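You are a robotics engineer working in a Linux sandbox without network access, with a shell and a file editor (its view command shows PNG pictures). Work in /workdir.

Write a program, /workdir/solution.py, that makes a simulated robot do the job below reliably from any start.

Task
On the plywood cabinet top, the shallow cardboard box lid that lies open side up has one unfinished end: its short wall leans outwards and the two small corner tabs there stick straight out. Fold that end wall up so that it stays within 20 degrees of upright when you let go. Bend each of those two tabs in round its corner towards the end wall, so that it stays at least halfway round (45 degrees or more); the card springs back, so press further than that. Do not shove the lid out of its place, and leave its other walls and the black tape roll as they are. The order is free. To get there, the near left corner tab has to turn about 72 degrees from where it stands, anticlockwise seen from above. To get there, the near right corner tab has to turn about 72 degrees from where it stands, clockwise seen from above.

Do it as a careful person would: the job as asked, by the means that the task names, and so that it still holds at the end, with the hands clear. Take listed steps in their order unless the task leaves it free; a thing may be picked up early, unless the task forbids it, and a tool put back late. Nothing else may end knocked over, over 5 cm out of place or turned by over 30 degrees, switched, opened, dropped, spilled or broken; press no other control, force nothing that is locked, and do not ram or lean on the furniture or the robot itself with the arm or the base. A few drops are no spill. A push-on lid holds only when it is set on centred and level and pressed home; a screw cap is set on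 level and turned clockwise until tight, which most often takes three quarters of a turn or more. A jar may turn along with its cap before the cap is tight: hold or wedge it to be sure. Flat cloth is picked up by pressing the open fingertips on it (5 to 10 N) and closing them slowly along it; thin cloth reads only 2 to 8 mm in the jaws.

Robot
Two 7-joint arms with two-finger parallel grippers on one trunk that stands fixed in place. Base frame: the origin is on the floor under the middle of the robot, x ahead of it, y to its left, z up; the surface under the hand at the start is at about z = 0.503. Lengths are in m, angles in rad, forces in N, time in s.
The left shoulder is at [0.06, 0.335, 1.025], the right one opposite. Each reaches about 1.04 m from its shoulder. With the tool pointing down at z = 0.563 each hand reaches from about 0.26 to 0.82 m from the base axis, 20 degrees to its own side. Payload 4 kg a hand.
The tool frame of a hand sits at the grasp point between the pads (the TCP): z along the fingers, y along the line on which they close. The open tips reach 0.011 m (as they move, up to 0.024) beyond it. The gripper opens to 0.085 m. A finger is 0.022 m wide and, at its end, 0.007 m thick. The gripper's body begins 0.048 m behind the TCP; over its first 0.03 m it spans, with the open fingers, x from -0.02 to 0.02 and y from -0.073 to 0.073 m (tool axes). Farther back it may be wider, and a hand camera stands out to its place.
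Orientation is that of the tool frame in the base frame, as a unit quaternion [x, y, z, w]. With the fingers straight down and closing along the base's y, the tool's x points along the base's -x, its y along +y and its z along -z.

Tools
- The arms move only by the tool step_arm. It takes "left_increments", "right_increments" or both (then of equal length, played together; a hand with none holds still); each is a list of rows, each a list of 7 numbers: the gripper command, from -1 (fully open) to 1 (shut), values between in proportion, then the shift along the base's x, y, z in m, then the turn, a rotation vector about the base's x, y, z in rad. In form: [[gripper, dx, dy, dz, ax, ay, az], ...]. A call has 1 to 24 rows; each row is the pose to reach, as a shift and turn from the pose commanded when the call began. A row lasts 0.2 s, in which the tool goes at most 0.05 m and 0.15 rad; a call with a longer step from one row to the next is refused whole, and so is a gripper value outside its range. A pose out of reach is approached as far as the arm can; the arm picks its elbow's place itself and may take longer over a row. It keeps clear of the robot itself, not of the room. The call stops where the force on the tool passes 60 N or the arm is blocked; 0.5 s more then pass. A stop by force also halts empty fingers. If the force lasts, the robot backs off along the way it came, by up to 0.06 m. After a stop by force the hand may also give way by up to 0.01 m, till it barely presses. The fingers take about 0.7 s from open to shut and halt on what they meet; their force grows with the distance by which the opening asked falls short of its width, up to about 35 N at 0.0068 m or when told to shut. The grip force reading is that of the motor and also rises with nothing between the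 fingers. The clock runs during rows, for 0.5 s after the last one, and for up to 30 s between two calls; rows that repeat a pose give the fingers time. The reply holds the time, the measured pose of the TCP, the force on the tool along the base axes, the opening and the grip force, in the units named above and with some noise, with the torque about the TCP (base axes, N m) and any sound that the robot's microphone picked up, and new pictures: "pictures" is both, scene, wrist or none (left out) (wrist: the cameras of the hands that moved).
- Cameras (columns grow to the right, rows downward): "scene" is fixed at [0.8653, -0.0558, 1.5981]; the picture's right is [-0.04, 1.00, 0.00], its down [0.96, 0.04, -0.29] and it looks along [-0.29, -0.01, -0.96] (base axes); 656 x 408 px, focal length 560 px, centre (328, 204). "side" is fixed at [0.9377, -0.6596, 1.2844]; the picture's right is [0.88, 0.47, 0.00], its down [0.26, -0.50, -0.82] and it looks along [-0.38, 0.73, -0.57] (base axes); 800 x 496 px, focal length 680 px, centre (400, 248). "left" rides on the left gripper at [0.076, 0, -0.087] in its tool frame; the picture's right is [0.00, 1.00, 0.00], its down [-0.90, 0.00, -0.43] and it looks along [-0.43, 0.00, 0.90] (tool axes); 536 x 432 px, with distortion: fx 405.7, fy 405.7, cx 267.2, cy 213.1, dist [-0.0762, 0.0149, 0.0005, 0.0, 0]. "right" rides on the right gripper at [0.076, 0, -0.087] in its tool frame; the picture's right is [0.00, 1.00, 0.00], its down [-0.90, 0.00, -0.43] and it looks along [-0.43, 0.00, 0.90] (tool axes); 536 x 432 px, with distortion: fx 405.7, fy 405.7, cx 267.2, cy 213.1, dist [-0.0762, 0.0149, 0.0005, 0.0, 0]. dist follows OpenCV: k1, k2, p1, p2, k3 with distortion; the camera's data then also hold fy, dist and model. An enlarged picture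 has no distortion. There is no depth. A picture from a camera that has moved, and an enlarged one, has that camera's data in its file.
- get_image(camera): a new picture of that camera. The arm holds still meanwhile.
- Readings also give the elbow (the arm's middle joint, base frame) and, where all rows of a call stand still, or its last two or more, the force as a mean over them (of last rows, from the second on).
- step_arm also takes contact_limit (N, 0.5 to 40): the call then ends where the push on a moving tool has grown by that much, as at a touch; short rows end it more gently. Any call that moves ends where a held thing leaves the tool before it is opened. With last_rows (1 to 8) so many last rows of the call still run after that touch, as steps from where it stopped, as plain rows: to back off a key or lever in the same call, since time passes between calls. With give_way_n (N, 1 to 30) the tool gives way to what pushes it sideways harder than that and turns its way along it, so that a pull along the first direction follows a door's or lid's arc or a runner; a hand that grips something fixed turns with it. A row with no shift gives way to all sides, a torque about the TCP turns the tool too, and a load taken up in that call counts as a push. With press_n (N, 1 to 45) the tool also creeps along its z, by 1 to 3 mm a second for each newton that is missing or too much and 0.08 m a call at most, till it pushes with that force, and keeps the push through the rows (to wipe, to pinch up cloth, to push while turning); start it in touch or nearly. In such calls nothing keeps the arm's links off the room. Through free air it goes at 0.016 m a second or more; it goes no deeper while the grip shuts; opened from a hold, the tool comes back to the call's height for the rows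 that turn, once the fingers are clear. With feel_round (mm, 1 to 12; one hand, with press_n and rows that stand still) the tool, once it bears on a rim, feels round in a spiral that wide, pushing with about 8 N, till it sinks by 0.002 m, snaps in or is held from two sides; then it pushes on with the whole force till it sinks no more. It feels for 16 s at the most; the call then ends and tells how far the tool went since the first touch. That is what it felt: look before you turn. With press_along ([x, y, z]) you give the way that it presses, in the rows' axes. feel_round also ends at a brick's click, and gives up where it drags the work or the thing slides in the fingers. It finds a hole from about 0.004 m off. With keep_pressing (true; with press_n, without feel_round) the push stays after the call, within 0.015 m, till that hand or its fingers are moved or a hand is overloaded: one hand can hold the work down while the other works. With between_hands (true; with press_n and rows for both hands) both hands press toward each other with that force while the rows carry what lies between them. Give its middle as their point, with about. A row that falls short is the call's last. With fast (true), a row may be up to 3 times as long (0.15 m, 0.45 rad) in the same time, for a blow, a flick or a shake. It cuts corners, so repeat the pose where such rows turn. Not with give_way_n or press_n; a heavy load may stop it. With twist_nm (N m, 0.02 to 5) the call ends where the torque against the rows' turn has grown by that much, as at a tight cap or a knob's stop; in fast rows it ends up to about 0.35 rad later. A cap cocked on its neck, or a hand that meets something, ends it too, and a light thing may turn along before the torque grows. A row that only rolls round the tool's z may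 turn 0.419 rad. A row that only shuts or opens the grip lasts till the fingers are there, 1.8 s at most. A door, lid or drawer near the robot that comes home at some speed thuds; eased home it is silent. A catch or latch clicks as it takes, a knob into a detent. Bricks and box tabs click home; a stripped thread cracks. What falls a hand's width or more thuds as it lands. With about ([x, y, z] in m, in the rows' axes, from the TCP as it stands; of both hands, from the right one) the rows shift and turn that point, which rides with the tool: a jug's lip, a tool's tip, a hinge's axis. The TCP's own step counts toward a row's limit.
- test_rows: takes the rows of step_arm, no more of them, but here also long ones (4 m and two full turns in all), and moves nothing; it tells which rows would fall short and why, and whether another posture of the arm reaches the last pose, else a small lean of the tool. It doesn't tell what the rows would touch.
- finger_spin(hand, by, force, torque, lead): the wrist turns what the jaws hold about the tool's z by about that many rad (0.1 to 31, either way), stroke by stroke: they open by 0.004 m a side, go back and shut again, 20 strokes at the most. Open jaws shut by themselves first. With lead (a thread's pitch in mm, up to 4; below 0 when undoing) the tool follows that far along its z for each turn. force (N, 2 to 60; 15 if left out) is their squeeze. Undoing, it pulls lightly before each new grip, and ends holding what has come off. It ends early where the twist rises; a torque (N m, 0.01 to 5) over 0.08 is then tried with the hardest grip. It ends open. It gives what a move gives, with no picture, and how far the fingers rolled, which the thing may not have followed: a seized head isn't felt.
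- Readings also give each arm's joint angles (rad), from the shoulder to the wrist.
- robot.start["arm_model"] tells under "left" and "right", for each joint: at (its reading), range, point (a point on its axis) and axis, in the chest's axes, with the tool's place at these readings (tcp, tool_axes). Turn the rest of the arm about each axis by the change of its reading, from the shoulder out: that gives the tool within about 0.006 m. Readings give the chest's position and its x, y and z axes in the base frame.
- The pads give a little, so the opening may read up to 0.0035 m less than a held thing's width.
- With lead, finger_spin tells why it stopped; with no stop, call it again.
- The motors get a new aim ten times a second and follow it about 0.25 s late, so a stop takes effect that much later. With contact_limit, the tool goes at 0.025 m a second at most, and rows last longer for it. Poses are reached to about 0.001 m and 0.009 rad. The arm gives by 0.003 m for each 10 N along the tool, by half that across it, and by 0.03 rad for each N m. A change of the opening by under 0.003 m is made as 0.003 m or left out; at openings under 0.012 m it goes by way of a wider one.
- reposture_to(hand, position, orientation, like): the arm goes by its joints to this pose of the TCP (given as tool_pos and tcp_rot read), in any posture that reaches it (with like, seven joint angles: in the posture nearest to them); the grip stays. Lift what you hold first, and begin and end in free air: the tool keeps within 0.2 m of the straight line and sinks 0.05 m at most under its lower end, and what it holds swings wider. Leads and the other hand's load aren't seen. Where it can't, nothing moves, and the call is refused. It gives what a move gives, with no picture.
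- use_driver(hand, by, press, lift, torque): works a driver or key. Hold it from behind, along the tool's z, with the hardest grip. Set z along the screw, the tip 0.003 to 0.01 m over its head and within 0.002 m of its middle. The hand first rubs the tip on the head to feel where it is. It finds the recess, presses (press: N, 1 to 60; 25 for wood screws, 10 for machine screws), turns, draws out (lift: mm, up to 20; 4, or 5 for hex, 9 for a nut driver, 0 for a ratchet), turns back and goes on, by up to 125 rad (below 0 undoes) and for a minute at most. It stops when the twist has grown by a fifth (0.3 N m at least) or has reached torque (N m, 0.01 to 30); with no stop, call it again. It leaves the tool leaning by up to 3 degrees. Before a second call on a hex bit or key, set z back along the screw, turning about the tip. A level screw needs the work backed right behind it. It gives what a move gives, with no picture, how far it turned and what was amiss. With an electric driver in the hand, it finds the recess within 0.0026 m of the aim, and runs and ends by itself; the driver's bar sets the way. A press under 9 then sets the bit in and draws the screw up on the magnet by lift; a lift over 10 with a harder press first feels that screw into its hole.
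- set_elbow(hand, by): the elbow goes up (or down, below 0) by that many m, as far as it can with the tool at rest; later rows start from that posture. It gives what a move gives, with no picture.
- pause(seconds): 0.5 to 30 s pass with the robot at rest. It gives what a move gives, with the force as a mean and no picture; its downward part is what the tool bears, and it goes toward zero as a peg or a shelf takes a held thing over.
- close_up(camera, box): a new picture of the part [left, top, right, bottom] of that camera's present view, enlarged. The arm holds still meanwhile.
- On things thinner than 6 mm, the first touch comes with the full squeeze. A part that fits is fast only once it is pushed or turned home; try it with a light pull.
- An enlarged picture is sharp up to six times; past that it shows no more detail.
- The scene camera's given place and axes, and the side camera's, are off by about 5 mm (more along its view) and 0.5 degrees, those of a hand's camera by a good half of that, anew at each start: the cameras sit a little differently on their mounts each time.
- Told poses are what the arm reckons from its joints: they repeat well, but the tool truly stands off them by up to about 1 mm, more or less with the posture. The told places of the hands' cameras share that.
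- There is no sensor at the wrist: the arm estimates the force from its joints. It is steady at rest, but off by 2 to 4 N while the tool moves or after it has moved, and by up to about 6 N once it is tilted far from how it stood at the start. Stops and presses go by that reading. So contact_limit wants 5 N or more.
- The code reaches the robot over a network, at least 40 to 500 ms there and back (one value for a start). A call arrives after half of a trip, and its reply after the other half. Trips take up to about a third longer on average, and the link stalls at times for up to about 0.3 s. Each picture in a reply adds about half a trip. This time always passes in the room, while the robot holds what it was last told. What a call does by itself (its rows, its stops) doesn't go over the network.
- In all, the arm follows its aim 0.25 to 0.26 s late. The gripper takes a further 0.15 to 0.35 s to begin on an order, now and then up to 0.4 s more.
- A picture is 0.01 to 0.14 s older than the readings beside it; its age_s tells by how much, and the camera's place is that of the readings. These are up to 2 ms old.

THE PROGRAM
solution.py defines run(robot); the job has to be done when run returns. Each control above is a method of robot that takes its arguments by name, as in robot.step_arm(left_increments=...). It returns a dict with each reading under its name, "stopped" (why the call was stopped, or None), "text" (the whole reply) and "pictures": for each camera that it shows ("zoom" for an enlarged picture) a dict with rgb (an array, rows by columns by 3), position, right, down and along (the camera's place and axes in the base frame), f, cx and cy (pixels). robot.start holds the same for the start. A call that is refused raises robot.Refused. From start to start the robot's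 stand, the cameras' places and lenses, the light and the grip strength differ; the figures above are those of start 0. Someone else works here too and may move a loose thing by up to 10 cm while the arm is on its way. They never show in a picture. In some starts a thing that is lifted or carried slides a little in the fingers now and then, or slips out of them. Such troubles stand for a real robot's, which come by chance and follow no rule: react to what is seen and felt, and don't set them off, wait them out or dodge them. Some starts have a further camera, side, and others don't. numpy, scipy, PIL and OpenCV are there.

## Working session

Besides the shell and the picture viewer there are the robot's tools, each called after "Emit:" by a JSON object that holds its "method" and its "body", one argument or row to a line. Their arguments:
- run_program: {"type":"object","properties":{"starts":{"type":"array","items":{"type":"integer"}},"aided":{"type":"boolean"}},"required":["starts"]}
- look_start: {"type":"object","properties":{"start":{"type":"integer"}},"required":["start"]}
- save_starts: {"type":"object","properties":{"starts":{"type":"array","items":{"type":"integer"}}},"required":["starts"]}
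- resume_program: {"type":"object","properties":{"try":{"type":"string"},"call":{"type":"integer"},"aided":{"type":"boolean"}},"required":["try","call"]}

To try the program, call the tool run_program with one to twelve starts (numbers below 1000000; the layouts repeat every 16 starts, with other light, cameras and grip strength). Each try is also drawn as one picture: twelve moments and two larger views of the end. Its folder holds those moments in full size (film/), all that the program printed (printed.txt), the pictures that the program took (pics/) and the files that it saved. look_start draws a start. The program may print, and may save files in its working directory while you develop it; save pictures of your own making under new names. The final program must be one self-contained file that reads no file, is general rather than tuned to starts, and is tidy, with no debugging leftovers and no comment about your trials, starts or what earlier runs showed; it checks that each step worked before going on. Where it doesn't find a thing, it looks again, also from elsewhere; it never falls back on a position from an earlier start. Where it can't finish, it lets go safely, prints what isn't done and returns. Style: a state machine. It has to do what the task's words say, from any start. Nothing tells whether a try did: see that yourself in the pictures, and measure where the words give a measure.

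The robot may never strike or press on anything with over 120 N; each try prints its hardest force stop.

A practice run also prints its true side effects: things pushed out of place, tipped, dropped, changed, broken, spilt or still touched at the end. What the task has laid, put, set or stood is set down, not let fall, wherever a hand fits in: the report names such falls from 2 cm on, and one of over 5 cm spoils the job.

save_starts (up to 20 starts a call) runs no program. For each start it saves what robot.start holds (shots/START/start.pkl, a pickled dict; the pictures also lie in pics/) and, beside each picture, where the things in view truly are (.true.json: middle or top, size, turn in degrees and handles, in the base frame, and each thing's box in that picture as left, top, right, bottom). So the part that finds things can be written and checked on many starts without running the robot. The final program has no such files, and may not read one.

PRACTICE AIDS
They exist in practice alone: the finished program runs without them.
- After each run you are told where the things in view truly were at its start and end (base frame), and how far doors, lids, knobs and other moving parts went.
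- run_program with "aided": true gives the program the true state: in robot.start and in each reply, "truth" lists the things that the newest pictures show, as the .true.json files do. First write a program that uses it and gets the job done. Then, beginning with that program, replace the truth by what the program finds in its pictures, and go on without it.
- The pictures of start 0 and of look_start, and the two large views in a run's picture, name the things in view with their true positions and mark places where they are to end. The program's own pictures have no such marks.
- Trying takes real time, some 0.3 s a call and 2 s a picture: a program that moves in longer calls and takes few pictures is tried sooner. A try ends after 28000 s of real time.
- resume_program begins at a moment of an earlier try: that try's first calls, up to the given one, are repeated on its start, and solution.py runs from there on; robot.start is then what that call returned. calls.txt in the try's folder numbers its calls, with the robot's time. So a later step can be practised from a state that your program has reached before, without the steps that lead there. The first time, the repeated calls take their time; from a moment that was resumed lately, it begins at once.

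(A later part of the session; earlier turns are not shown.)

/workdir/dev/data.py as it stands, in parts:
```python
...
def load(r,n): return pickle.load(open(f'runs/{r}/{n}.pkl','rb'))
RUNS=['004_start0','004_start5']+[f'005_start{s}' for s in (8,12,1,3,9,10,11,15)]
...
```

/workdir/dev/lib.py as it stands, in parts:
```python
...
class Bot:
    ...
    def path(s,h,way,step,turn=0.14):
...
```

```bash
cd /workdir && cat dev/vision.py
```

```text
"""Fold up the end wall of a cardboard lid and bend its two corner tabs in.

The hand cameras are calibrated on their own finger pads, a model of the lid is
fitted to the cut edges in their pictures, and the shut fingertips do the folding.
The lid is measured again after every stroke.

Lid frame: origin in the middle of the end wall's crease, u into the lid, v to the
left, w up. The wall's angle is 0 when flat and 90 degrees when upright; a tab's is
0 when it sticks straight out and 90 degrees when it lies against the end wall.
"""
from collections import Counter, namedtuple

import cv2
import numpy as np
from scipy.spatial.transform import Rotation

DEG = np.pi / 180
SIDES = {"left": 1, "right": -1}

# The lid (m).
LENGTH, HALF_WIDTH, HEIGHT, CARD = 0.3145, 0.114, 0.0343, 0.0026
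SIDE_LEAN = 7.6 * DEG
TAB_HINGE = -0.0024
TAB_SHAPE = [(0.002, 0.033), (0.010, 0.031), (0.0207, 0.0235), (0.028, 0.015),
             (0.0305, 0.0055), (0.028, 0.0025), (0.004, 0.0025)]

# A finger pad, in the tool frame (m).
TIP = 0.024
PAD_HALF = 0.011
PAD_START, PAD_END = -0.0265, 0.011
PAD_FACE, PAD_STRIP = -0.0003, (0.0011, 0.0062)

# Seeing.
VIEW_SLACK = 0.0005
SEEN = 0.4
NEAR_PANELS = ("wall", "left wall", "right wall", "left", "right")


# ---------------------------------------------------------------- pictures

class View:
    """A hand camera's picture, reduced to its brightness slopes."""

    def __init__(self, reply, hand, mount):
        self.camera = camera = reply["pictures"][hand]
        self.axes = np.array([camera["right"], camera["down"], camera["along"]])
        self.place = np.array(camera["position"])
        self.mount = mount
        self.drift = np.zeros(3)
        self.fingers_open = reply[hand + "_gripper_width"] > 0.04
        self.grey = cv2.GaussianBlur(np.log(np.float32(camera["rgb"]).mean(axis=2) + 12), (0, 0), 0.9)
        self.slope = np.dstack(np.gradient(self.grey)[::-1])

    def project(self, points):
        """Pixels of base-frame points, and whether they show clear of the fingers."""
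        local = (points + self.drift - self.place) @ self.axes.T - self.mount[:3]
        local = local @ Rotation.from_rotvec(self.mount[3:]).as_matrix()
        x, y = (local[..., i] / np.maximum(local[..., 2], 0.01) for i in (0, 1))
        camera = self.camera
        k1, k2, p1, p2, k3 = camera.get("dist", np.zeros(5))
        r2 = x * x + y * y
        radial = 1 + r2 * (k1 + r2 * (k2 + r2 * k3))
        column = camera["cx"] + camera["f"] * (x * radial + 2 * p1 * x * y + p2 * (r2 + 2 * x * x))
        row = camera["cy"] + camera.get("fy", camera["f"]) * (
            y * radial + 2 * p2 * x * y + p1 * (r2 + 2 * y * y))
        rows, columns = self.slope.shape[:2]
        inside = (column > 3) & (column < columns - 4) & (row > 3) & (row < rows - 4)
        hidden = (np.abs(x) > 0.28) & (y > 0.12) if self.fingers_open else y > 0.07
        return np.stack([column, row], axis=-1), inside & ~hidden

    def trace(self, points, along, brighter):
        """Edge points as pixels, their normals towards the brighter side, and which show."""
        pixels, shown = self.project(np.array([points, points + 1e-4 * along, points + 1e-4 * brighter]))
        normals = (pixels[1] - pixels[0])[:, ::-1] * [1, -1]
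        normals *= np.sign(np.sum(normals * (pixels[2] - pixels[0]), axis=1, keepdims=True))
        return pixels[0], unit(normals), shown[0]

    def slopes_on(self, grid):
        """Brightness slopes, capped at length 1, of the picture laid onto a grid of points."""
        pixels, shown = self.project(grid)
        slopes = np.dstack(np.gradient(cv2.GaussianBlur(sample(self.grey, pixels), (0, 0), 0.7)))
        return slopes * shown[..., None] / (np.linalg.norm(slopes, axis=2, keepdims=True) + 0.06)

    def find_edges(self, pixels, normals, reach):
        """Offset to the best rising edge within reach of each pixel, and its strength (0 to 1)."""
        offsets = np.arange(-reach - 0.25, reach + 0.3, 0.25)
        across = pixels[:, None] + offsets[:, None] * normals[:, None]
        rise = np.sum(sample(self.slope, across) * normals[:, None], axis=2)
        rise = cv2.GaussianBlur(rise, (9, 1), 2, borderType=cv2.BORDER_REPLICATE)
        middle = rise[:, 1:-1]
        peaks = (middle >= rise[:, :-2]) & (middle >= rise[:, 2:]) & (middle > 0.008)
        strength = np.tanh(middle / 0.03) * peaks
        best = np.argmax(strength * np.exp(-(offsets[1:-1] / reach) ** 2), axis=1)
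        return offsets[1:-1][best], strength[np.arange(len(best)), best]


def sample(picture, pixels):
    return cv2.remap(picture, np.float32(np.clip(pixels, -1, 1e4)), None, cv2.INTER_LINEAR,
                     borderMode=cv2.BORDER_REPLICATE)


def unit(vectors):
    return vectors / np.maximum(np.linalg.norm(vectors, axis=-1, keepdims=True), 1e-12)


def support(edges, views, state, reach=1.5):
    """How well the pictures bear out each edge point that they show, from 0 to 1."""
    found = []
    for view in views:
        pixels, normals, shown = edges(view, state)
        found.append(view.find_edges(pixels, normals, reach)[1][shown])
    return np.concatenate(found)


def align(edges, views, guess, spread, reaches, slack=0.0):
    """Pull a model's edges onto the pictures' by robust Gauss-Newton steps.

    edges(view, state) draws the model, and spread is how far each value may be from
    the guess. The first three values are a position, on which the views may disagree
    by about slack; each view keeps its own share of that as its drift.
    """
    guess, spread = np.asarray(guess, float), np.asarray(spread, float)
    size = len(guess)
    change = np.zeros(size + 3 * len(views))

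    def apply():
        for view, drift in zip(views, change[size:].reshape(-1, 3)):
            view.drift = drift * slack
        return guess + change[:size] * spread

    for reach in reaches:
        state = apply()
        slopes, misses, weights = [], [], []
        for index, view in enumerate(views):
            pixels, normals, shown = edges(view, state)
            offsets, strength = view.find_edges(pixels, normals, reach)
            slope = np.zeros((len(pixels), len(change)))
            for column, nudge in enumerate(np.diag(spread)):
                slope[:, column] = np.sum((edges(view, state + 1e-3 * nudge)[0] - pixels) * normals, axis=1) / 1e-3
            slope[:, size + 3 * index:][:, :3] = slope[:, :3] * slack / spread[:3]
            slopes.append(slope)
            misses.append(offsets)
            weights.append(strength * shown)
        slopes, misses, weights = map(np.concatenate, (slopes, misses, weights))
        step = np.zeros(len(change))
        for _ in range(5):
            trust = weights / (1 + ((misses - slopes @ step) / (0.5 * reach)) ** 2) ** 2
            step = np.linalg.solve((slopes.T * trust) @ slopes + np.eye(len(change)),
                                   (slopes.T * trust) @ misses - change)
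        change += step
    return apply()


# ---------------------------------------------------------------- camera mounts

def pad_points(opening):
    """Edges of the open finger pads in the tool frame: points, directions, brighter sides."""
    inner, outer = PAD_STRIP
    straight = PAD_END - 0.005
    lines = [((PAD_HALF, inner, PAD_START), (PAD_HALF, inner, straight), (0, 1, 0), 14),
             ((PAD_HALF, outer, PAD_START), (PAD_HALF, outer, straight - 0.007), (0, -1, 0), 12),
             ((PAD_HALF, inner, PAD_START), (PAD_HALF, outer, PAD_START), (0, 0, 1), 4),
             ((PAD_HALF - 0.0015, 0, PAD_END - 0.0012), (PAD_HALF - 0.0015, outer, PAD_END - 0.0012), (0, 0, 1), 6),
             ((0.006, PAD_FACE, PAD_END), (-0.006, PAD_FACE, PAD_END), (0, 0, 1), 8),
             ((-PAD_HALF, PAD_FACE, PAD_START), (-PAD_HALF, PAD_FACE, straight), (-1, 0, 0), 12)]
    samples = []
    for start, end, brighter, count in lines:
        along = np.subtract(end, start)
        for share in np.linspace(0.15, 0.85, count):
            edge = np.array([start + share * along + (0, opening / 2, 0), unit(along), brighter])
            samples += [edge, edge * (1, -1, 1)]
    return np.swapaxes(samples, 0, 1)


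def calibrate(reply, hand):
    """How a hand's camera sits off its told place (shift, turn), or None if its pads don't show."""
    view = View(reply, hand, np.zeros(6))
    tool = Rotation.from_quat(reply[hand + "_tcp_rot"])
    points, along, brighter = map(tool.apply, pad_points(reply[hand + "_gripper_width"]))
    points += reply[hand + "_tool_pos"]

    def edges(view, mount):
        view.mount = mount
        return *view.trace(points, along, brighter)[:2], np.ones(len(points), bool)

    shifts = np.mgrid[-3:4, -3:4, -3:4].reshape(3, -1).T * (0.002, 0.002, 0.003)
    guesses = sorted(np.pad(shifts, ((0, 0), (0, 3))), key=lambda mount: -support(edges, [view], mount, 4).sum())
    fits = [align(edges, [view], guess, [0.005] * 3 + [0.15 * DEG] * 3, (6, 4, 3, 2, 2)) for guess in guesses[:8]]
    mount = max(fits, key=lambda mount: support(edges, [view], mount, 1).sum())
    return mount if support(edges, [view], mount).mean() > 0.4 else None


# ---------------------------------------------------------------- the lid

class Lid(namedtuple("Lid", "x y z yaw wall left right")):
    """The lid's pose, and the angles of its end wall and of its two tabs."""

    def axes(self):
        cos, sin = np.cos(self.yaw), np.sin(self.yaw)
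        return np.array([[cos, sin, 0], [-sin, cos, 0], [0, 0, 1]])

    def place(self, points):
        """Lid-frame points in the base frame."""
        return self[:3] + np.asarray(points) @ self.axes()

    def distance(self, other):
        """How far the near corners lie from those of another pose."""
        corners = [(0, HALF_WIDTH, 0), (0, -HALF_WIDTH, 0)]
        return np.linalg.norm(self.place(corners) - other.place(corners), axis=1).max()


def outline(corners, spacing):
    """Points along a clockwise outline in a panel's plane, and the direction at each."""
    points, directions = [], []
    for start, end in zip(np.array(corners), np.array(corners[1:])):
        count = max(1, round(np.linalg.norm(end - start) / spacing))
        points += [start + (end - start) * (i + 0.5) / count for i in range(count)]
        directions += [unit(end - start)] * count
    return np.array(points), np.array(directions)


SIDE_RIM = outline([(0, HEIGHT), (LENGTH, HEIGHT)], 0.004)
END_RIM = outline([(0.012 - HALF_WIDTH, HEIGHT), (HALF_WIDTH - 0.012, HEIGHT)], 0.004)
TAB_RIM = outline(TAB_SHAPE, 0.002)


def tab_frame(side, angle):
    """Foot of a tab's hinge and the tab's axes (to its free end, up, outwards) in the lid frame."""
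    up = np.array([0, side * np.sin(SIDE_LEAN), np.cos(SIDE_LEAN)])
    out = np.array([0, side * np.cos(SIDE_LEAN), -np.sin(SIDE_LEAN)])
    ahead = np.array([-1, 0, 0])
    cos, sin = np.cos(angle), np.sin(angle)
    return np.array([TAB_HINGE, side * HALF_WIDTH, 0]), np.array([cos * ahead - sin * out, up, cos * out + sin * ahead])


def panels(lid):
    """Each piece of card by name: its rim, origin and axes (along, up, outwards) in the lid frame."""
    cos, sin = np.cos(lid.wall), np.sin(lid.wall)
    pieces = {"wall": (END_RIM, np.zeros(3), np.array([[0, 1, 0], [-cos, 0, sin], [-sin, 0, -cos]])),
              "far wall": (END_RIM, np.array([LENGTH, 0, 0]), np.array([[0, 1, 0], [0, 0, 1], [1, 0, 0]]))}
    for hand, side in SIDES.items():
        foot, axes = tab_frame(side, 0)
        pieces[hand + " wall"] = (SIDE_RIM, foot, axes * [[-1], [1], [1]])
        pieces[hand] = (TAB_RIM, *tab_frame(side, getattr(lid, hand)))
    return pieces


def lid_edges(*names):
    """The edge model of the named panels (of all, if none is named).

    The card's cut edge is brighter than its faces. That shows along the face that
    looks at the camera, and along a wall's inner face also against the lid's floor.
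    """
    def edges(view, state):
        lid = Lid(*state)
        samples = []
        for name, ((spots, directions), origin, axes) in panels(lid).items():
            if names and name not in names:
                continue
            axes = axes @ lid.axes()
            middle = lid.place(origin) + spots @ axes[:2]
            along, off_card = directions @ axes[:2], (directions[:, ::-1] * [-1, 1]) @ axes[:2]
            sight = unit(view.place - middle)
            cut_shows = np.sum(sight * off_card, axis=1) > 0
            for face in (-1, 1):
                normal = face * axes[2]
                face_shows = sight @ normal > 0.06
                usable = face_shows | (cut_shows & (face < 0) & name.endswith("wall"))
                brighter = np.where(face_shows[:, None], off_card, -normal)
                samples.append((middle + normal * CARD / 2, along, brighter, usable))
        points, along, brighter, usable = map(np.concatenate, zip(*samples))
        pixels, normals, shown = view.trace(points, along, brighter)
        return pixels, normals, shown & usable
    return edges


def best_angle(views, lid, flap):
    """The angle of the end wall or a tab that the pictures bear out best, and its score."""
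    edges = lid_edges(flap)
    angles = np.arange(15, 130, 3) * DEG if flap == "wall" else np.arange(-20, 101, 4) * DEG
    scores = [support(edges, views, lid._replace(**{flap: angle}), 3).sum() for angle in angles]
    return angles[np.argmax(scores)], max(scores)


def measure(views, lid):
    """Fit the lid near a known pose, with the angles of its flaps found afresh."""
    spread = [0.005] * 3 + [2 * DEG] + [5 * DEG] * 3
    lid = Lid(*align(lid_edges("left wall", "right wall", "far wall"), views, lid, spread, (14, 8, 5, 3), VIEW_SLACK))
    options = []
    for slide in np.arange(-0.009, 0.010, 0.003):
        slid = Lid(*lid.place([slide, 0, 0]), *lid[3:])
        (left, left_score), (right, right_score) = (best_angle(views, slid, tab) for tab in SIDES)
        options.append((left_score + right_score, slid._replace(left=left, right=right)))
    lid = max(options)[1]
    lid = lid._replace(wall=best_angle(views, lid, "wall")[0])
    return Lid(*align(lid_edges(), views, lid, spread, (5, 4, 3, 2, 2), VIEW_SLACK))


def weakest_support(views, lid, names):
    """The mean support of the least well seen of the named panels."""
    found = [support(lid_edges(name), views, lid, 2) for name in names]
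    return min(strengths.sum() / max(len(strengths), 20) for strengths in found)


def rim_pattern(lid, cell, size):
    """The lid's rim from above as a picture of outward directions, centred on its middle."""
    pattern = np.zeros((2 * size + 1, 2 * size + 1, 2), np.float32)
    for name, ((spots, _), origin, axes) in panels(lid).items():
        if name.endswith("wall"):
            points = (origin + spots @ axes[:2] - (LENGTH / 2, 0, 0)) @ lid.axes()
            rows, columns = np.rint(points[:, :2] / cell).astype(int).T + size
            pattern[rows, columns] = unit((axes[2] @ lid.axes())[:2])
    return pattern


def likely_lids(views, wall, count=4, cell=0.005):
    """The best distinct matches of the lid's rim anywhere within the arms' reach."""
    size = int(0.75 * LENGTH / cell)
    shapes = [Lid(0, 0, 0, yaw, wall, 0, 0) for yaw in np.arange(-36, 37, 3) * DEG]
    patterns = [rim_pattern(shape, cell, size) for shape in shapes]
    grid = np.dstack(np.mgrid[0.4:1.35:cell, -0.6:0.6:cell, 0:1][..., 0])
    matches = []
    for height in np.arange(0.55, 0.9, 0.012):
        grid[..., 2] = height
        field = np.zeros((*grid.shape[:2], 2), np.float32)
        for view in views:
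            field += view.slopes_on(grid)
        for shape, pattern in zip(shapes, patterns):
            _, score, _, (column, row) = cv2.minMaxLoc(cv2.matchTemplate(field, pattern, cv2.TM_CCORR))
            crease = grid[row + size, column + size] - shape.place([LENGTH / 2, 0, HEIGHT])
            matches.append((score, Lid(*crease, *shape[3:])))
    distinct = []
    for _, lid in sorted(matches, reverse=True):
        if len(distinct) < count and all(lid.distance(other) > 0.025 for other in distinct):
            distinct.append(lid)
    return distinct


def find_lid(views, wall):
    """The lid in pictures from afar, or None."""
    fits = []
    for guess in likely_lids(views, wall):
        lid = measure(views, guess)
        if weakest_support(views, lid, NEAR_PANELS) > SEEN:
            fits.append((support(lid_edges(), views, lid).sum(), lid))
    return max(fits)[1] if fits else None
```

```bash
cd /workdir && cat dev/lib.py dev/e3.py dev/data.py dev/t1.py dev/t2.py dev/t3.py; ls; ls dev
```

```text
import numpy as np, pickle
from scipy.spatial.transform import Rotation as Rot
TIP=0.024
SH={'left':np.array([0.06,0.335,1.025]),'right':np.array([0.06,-0.335,1.025])}
def attitude(heading,tilt):
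    # camera on top
    R0=np.array([[1,0,0],[0,-1,0],[0,0,-1.]])
    return Rot.from_euler('z',heading)*Rot.from_euler('y',-tilt)*Rot.from_matrix(R0)
class Bot:
    def __init__(s,robot):
        s.r=robot;s.last=robot.start;s.grip={'left':-1,'right':-1};s.n=0
    def pose(s,h):
        R=Rot.from_quat(s.last[h+'_tcp_rot'])
        return np.array(s.last[h+'_tool_pos']),R
    def tip(s,h):
        p,R=s.pose(h);return p+R.apply([0,0,TIP])
    def path(s,h,way,step,turn=0.14):
        p,R=s.pose(h);out=[]
        for q,Q in way:
            q=np.asarray(q)-Q.apply([0,0,TIP])
            rv=(Q*R.inv()).as_rotvec()
            n=max(1,int(np.ceil(max(np.linalg.norm(q-p)/step,np.linalg.norm(rv)/turn))))
            out+=[(p+(q-p)*i/n,Rot.from_rotvec(rv*i/n)*R) for i in range(1,n+1)]
            p,R=q,Q
        return out
    def move(s,ways,step=0.04,pictures='none',**kw):
        paths={h:s.path(h,w,step) for h,w in ways.items()}
        n=max(map(len,paths.values()))
        for h in paths: paths[h]+=[paths[h][-1]]*(n-len(paths[h]))
        for i in range(0,n,24):
            a={}
            for h,P in paths.items():
                p,R=s.pose(h)
                a[h+'_increments']=[[float(s.grip[h]),*map(float,q-p),*map(float,(Q*R.inv()).as_rotvec())] for q,Q in P[i:i+24]]
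            s.last=s.r.step_arm(pictures=pictures if i+24>=n else 'none',**a,**kw)
            if s.last['stopped']:
                print('stopped',s.last['stopped']);break
        return s.last
    def save(s,name,d=None):
        pickle.dump(d or s.last,open(name+'.pkl','wb'))
    def show(s,tag=''):
        print(tag,'t',s.last['time_s'],*[f"{h} tip {s.tip(h).round(4)} F {s.last[h+'_contact_force']}" for h in ('left','right')])
        for t in lid_parts(s.last): print('     ',t['name'],t.get('pivot',t['centre']),t.get('axis'),t.get('now'))
def things(d):
    T=d.get('truth',[])
    if isinstance(T,dict): T=T.get('things',T)
    return T
def lid_parts(d):
    T=things(d)
    W=[t for t in T if t['name']=='near end wall' and t['centre'][1]<0.17 and t['centre'][0]>0.6]
    if not W: return []
    w=W[0];o=np.array(w['pivot'])
    return [t for t in T if abs((np.array(t['centre'])-o)@w['axis'])<0.14 and abs(t['centre'][2]-o[2])<0.04]
def frame(d):
    P={t['name']:t for t in lid_parts(d)}
    v=np.array(P['near left corner tab']['pivot'])-P['near right corner tab']['pivot'];v[2]=0;v/=np.linalg.norm(v)
    u=np.array([v[1],-v[0],0]);o=np.array(P['near end wall']['pivot'])
    return o,np.array([u,v,[0,0,1.]])
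def brief(b,tag):
    P={t['name']:t for t in lid_parts(b.last)}
    print(tag,'t',b.last['time_s'],' '.join(f"{k}={t.get('now',t['centre'])}" for k,t in P.items()),P.get('near end wall',{}).get('pivot'),b.last['left_contact_force'],b.last['right_contact_force'],[l for l in b.last['text'].split('\n') if 'sound' in l or 'heard' in l])
def brief(b,tag):
    P={t['name']:t for t in lid_parts(b.last)}
    g=lambda k:P.get(k,{}).get('now')
    print(tag,b.last['time_s'],'W',g('near end wall'),'L',g('near left corner tab'),'R',g('near right corner tab'),'SW',g('left side wall'),g('right side wall'),P.get('near end wall',{}).get('pivot'),*[l for l in b.last['text'].split('\n') if 'heard' in l],file=LOG,flush=True)
LOG=open('log.txt','a')
_print=print
def print(*a,**k):
    k['file']=LOG;k['flush']=True;_print(*a,**k)
def run(robot):
    b=Bot(robot);d=np.radians
    S=(('left',1),('right',-1))
    ways={}
    for h,sg in S:
        mid=np.array([0.55,sg*0.24,0.98])
        m=robot.start['arm_model'][h];way=-np.sign(m['at'][6]*m['axis'][6][2])
        ways[h]=[(mid,attitude(d(180+90*way),0)),(np.array([0.70,sg*0.15,1.02]),attitude(d(-sg*15),d(42)))]
    b.move(ways,pictures='wrist');brief(b,'survey');b.save('v0');print(b.last['left_joint angles'],b.last['right_joint angles'])
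    o,A=frame(b.last);L=lambda *q:o+np.array(q)@A
    yaw=np.arctan2(A[0,1],A[0,0])
    b.grip={'left':1,'right':1}
    def view(name,u,v,z,hd,tl):
        ways={h:[(L(u,sg*v,z),attitude(yaw+d(-sg*hd),d(tl)))] for h,sg in S}
        b.move(ways,pictures='wrist');brief(b,name);b.save(name)
        print('   miss',[np.linalg.norm(b.tip(h)-ways[h][0][0]).round(4) for h,sg in S],[b.last[h+'_joint angles'][3] for h,sg in S])
    view('v1',-0.10,0.16,0.10,35,60)
    view('v2',-0.06,0.10,0.13,20,35)
    view('v3',-0.065,0.10,0.055,20,35)
    h,sg=S[0] if o[1]>0 else S[1]
    oh='left' if h=='right' else 'right'
    R=attitude(yaw+d(-sg*15),d(35))
    b.move({oh:[(L(-0.065,-sg*0.19,0.07),b.pose(oh)[1])],h:[(L(-0.06,sg*0.02,0.055),R),(L(-0.048,sg*0.02,0.012),R)]},step=0.02,pictures='wrist');brief(b,'prewall');b.save('v4')
    b.move({h:[(L(u,sg*0.02,z),R) for u,z in ((-0.028,0.012),(-0.02,0.018),(-0.01,0.02),(-0.005,0.02))]},step=0.003,pictures='wrist');brief(b,'wall');b.save('v5')
    b.move({h:[(L(-0.03,sg*0.02,0.02),R)]},step=0.003)
    view('v6',-0.065,0.10,0.055,20,35)
    for h,sg in S:
        R=attitude(yaw+d(-sg*15),d(35))
        off=R.apply([0.011,0,0])
        def at(a,gap=0.0,r=0.018,z=0.022):
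            a=d(a)
            return L(-0.0025-r*np.cos(a)-gap*np.sin(a),sg*(0.116-r*np.sin(a)+gap*np.cos(a)),z)-off
        b.move({h:[(at(0,0.025,z=0.06),R),(at(0,0.025),R)]},step=0.02,pictures='wrist');brief(b,'pretab');b.save('v7'+h)
        b.move({h:[(at(a,g),R) for a,g in ((0,0.008),(30,0.007),(60,0.005),(75,0.003),(85,0.002))]},step=0.003,pictures='wrist');brief(b,'tab');b.save('v8'+h)
        print('   miss',np.linalg.norm(b.tip(h)-at(85,0.002)).round(4),b.last[h+'_joint angles'][3])
        b.move({h:[(at(a,g),R) for a,g in ((60,0.006),(45,0.015))]},step=0.002)
        view('v9'+h,-0.065,0.10,0.055,20,35)
    view('va',-0.045,0.10,0.05,15,35)
    print(b.last['left_joint angles'],b.last['right_joint angles'])
    view('vb',-0.06,0.10,0.13,20,35)
import pickle,glob,numpy as np,cv2,os
def lid_parts(d):
    T=d['truth']
    W=[t for t in T if t['name']=='near end wall' and t['centre'][1]<0.17 and 0.6<t['centre'][0]<0.88]
    w=W[0];o=np.array(w['pivot'])
    return {t['name']:t for t in T if abs((np.array(t['centre'])-o)@w['axis'])<0.14 and abs(t['centre'][2]-o[2])<0.04}
def truth(d):
    P=lid_parts(d)
    l,r=(np.array(P[f'near {s} corner tab']['pivot']) for s in ('left','right'))
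    v=l-r;yaw=np.arctan2(-v[0],v[1])
    o=np.array(P['near end wall']['pivot'])
    return np.r_[o,yaw,np.radians([P[k]['now'] for k in ('near end wall','near left corner tab','near right corner tab')])]
def load(r,n): return pickle.load(open(f'runs/{r}/{n}.pkl','rb'))
RUNS=['004_start0','004_start5']+[f'005_start{s}' for s in (8,12,1,3,9,10,11,15)]
def proj(c,P):
    q=(P-c['position'])@np.array([c['right'],c['down'],c['along']]).T
    x,y=q[...,0]/q[...,2],q[...,1]/q[...,2];k1,k2,p1,p2,k3=c['dist'];r=x*x+y*y;s=1+k1*r+k2*r*r+k3*r**3
    return np.stack([c['cx']+c['f']*(x*s+2*p1*x*y+p2*(r+2*x*x)),c['cy']+c['fy']*(y*s+p1*(r+2*y*y)+2*p2*x*y)],-1)
import sys,time;sys.path.insert(0,'dev')
from data import *
import vision as V
from vision import *
np.set_printoptions(precision=1,suppress=True,linewidth=150)
def draw(view,edges,state,k=2):
    im=cv2.resize(view.camera['rgb'],None,fx=k,fy=k,interpolation=cv2.INTER_CUBIC)
    px,n,ok=edges(view,state);o,s=view.find_edges(px,n,1.5)
    for p,q in zip(px[ok],s[ok]): cv2.circle(im,tuple(np.round(((p+.5)*k-.5)*16).astype(int).tolist()),18,(0,255,0) if q>.4 else (255,0,0),-1,cv2.LINE_AA,4)
    return im
def pad_edges(reply,hand):
    tool = Rotation.from_quat(reply[hand + "_tcp_rot"])
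    points, along, brighter = map(tool.apply, V.pad_points(reply[hand + "_gripper_width"]))
    points += reply[hand + "_tool_pos"]
    def edges(view, mount):
        view.mount = mount
        return *view.trace(points, along, brighter)[:2], np.ones(len(points), bool)
    return edges
if __name__=='__main__':
    M=[];out=[];E=[];E0=[];O=[];MM={}
    for r in RUNS:
        d=load(r,'v0');m={}
        for h in SIDES:
            t=time.time();m[h]=calibrate(d,h);e=pad_edges(d,h);v=View(d,h,m[h])
            print(r,h,m[h][:3]*1e3,m[h][3:]/DEG,support(e,[v],m[h]).mean().round(2),round(time.time()-t,2));M.append(m[h])
            px,n,ok=e(v,m[h]);o,s=v.find_edges(px,n,3);O.append(np.where(s>.4,o,np.nan))
            out.append(draw(v,e,m[h])[520:])
        MM[r]=m
        t=truth(load(r,'v1'))
        for mm,EE in ((m,E),({h:np.zeros(6) for h in SIDES},E0)):
            views=[View(load(r,n),h,mm[h]) for n in ('v1','v3') for h in SIDES]
            f=align(lid_edges(),views,t,[.01]*3+[3*DEG]+[10*DEG]*3,(10,6,4,3,2,2),0.0005)
            EE.append(np.r_[(f-t)[:3]*1e3,(f-t)[3:]/DEG,support(lid_edges(),views,f).mean()*100])
    pickle.dump(MM,open('dev/mounts.pkl','wb'))
    M=np.array(M);print('mount mean',M.mean(0)*1e3,'sd',M.std(0)*1e3)
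    o=np.nanmean(O,0);i=0
    for n in (14,12,4,6,8,12): print(o[i:i+2*n].reshape(-1,2).mean(1));i+=2*n
    for EE in (E,E0): print(np.array(EE));print(np.mean(EE,0),np.std(EE,0))
    cv2.imwrite('dev/t.png',np.vstack(out[4:8])[...,::-1])
import sys;sys.path.insert(0,'dev')
from t1 import *
MM=pickle.load(open('dev/mounts.pkl','rb'))
r=sys.argv[1];names=sys.argv[2:]
t=truth(load(r,names[0]))
views=[View(load(r,n),h,MM[r][h]) for n in names for h in SIDES]
print([v.camera['age_s'] for v in views])
f=align(lid_edges(),views,t,[.01]*3+[3*DEG]+[10*DEG]*3,(10,6,4,3,2,2),0.0005)
out=[draw(v,lid_edges(),f,1.8)[:470] for v in views]
cv2.imwrite('dev/t.png',np.vstack([np.hstack(out[i:i+2]) for i in range(0,len(out),2)])[...,::-1])
import sys;sys.path.insert(0,'dev')
from t1 import *
MM=pickle.load(open('dev/mounts.pkl','rb'))
def err(f,t): f=np.array(f);return np.r_[(f-t)[:3]*1e3,(f-t)[3:]/DEG]
def sups(views,f): return [int(100*weakest_support(views,f,[n])) for n in NEAR_PANELS]
for r in RUNS:
    vs=lambda *N:[View(load(r,n),h,MM[r][h]) for n in N for h in SIDES]
    views=vs('v0');t=truth(load(r,'v0'));t0=time.time()
    C=likely_lids(views,45*DEG);t1=time.time()
    o=[]
    for c in C:
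        f=measure(views,c);o.append((int(f.distance(Lid(*t))*1e3),int(support(lid_edges(),views,f).sum()),min(sups(views,f))))
    print(r,'cands',o,round(t1-t0,1),round(time.time()-t1,1))
    f=measure(views,C[0])
    for N in (('v1','v3'),('v6',),('v9right','vb')):
        views=vs(*N);f=measure(views,f);print('    ',N,err(f,truth(load(r,N[0]))),sups(views,f))
dev
pics
runs
shots
solution.py
start0
data.py
e1.py
e2.py
e3.py
geo.py
hand.png
hand.py
lib.py
mounts.pkl
pads.py
scenes.png
shape.py
sheet.py
sides.png
summ.py
t.png
t1.py
t2.png
t2.py
t3.py
tile.py
vision.py
```

```bash
cd /workdir && cat > dev/t4.py <<'E'
import sys;sys.path.insert(0,'dev')
from data import *
out=[]
for r in RUNS[:6]:
    d=load(r,'v0');out.append(np.hstack([d['pictures'][h]['rgb'] for h in ('left','right')]))
im=np.vstack([np.hstack(out[i:i+2]) for i in (0,2,4)])
cv2.imwrite('dev/t.png',cv2.resize(im,None,fx=.85,fy=.85,interpolation=cv2.INTER_AREA)[...,::-1])
E
python dev/t4.py
```

```text
(no output)
```

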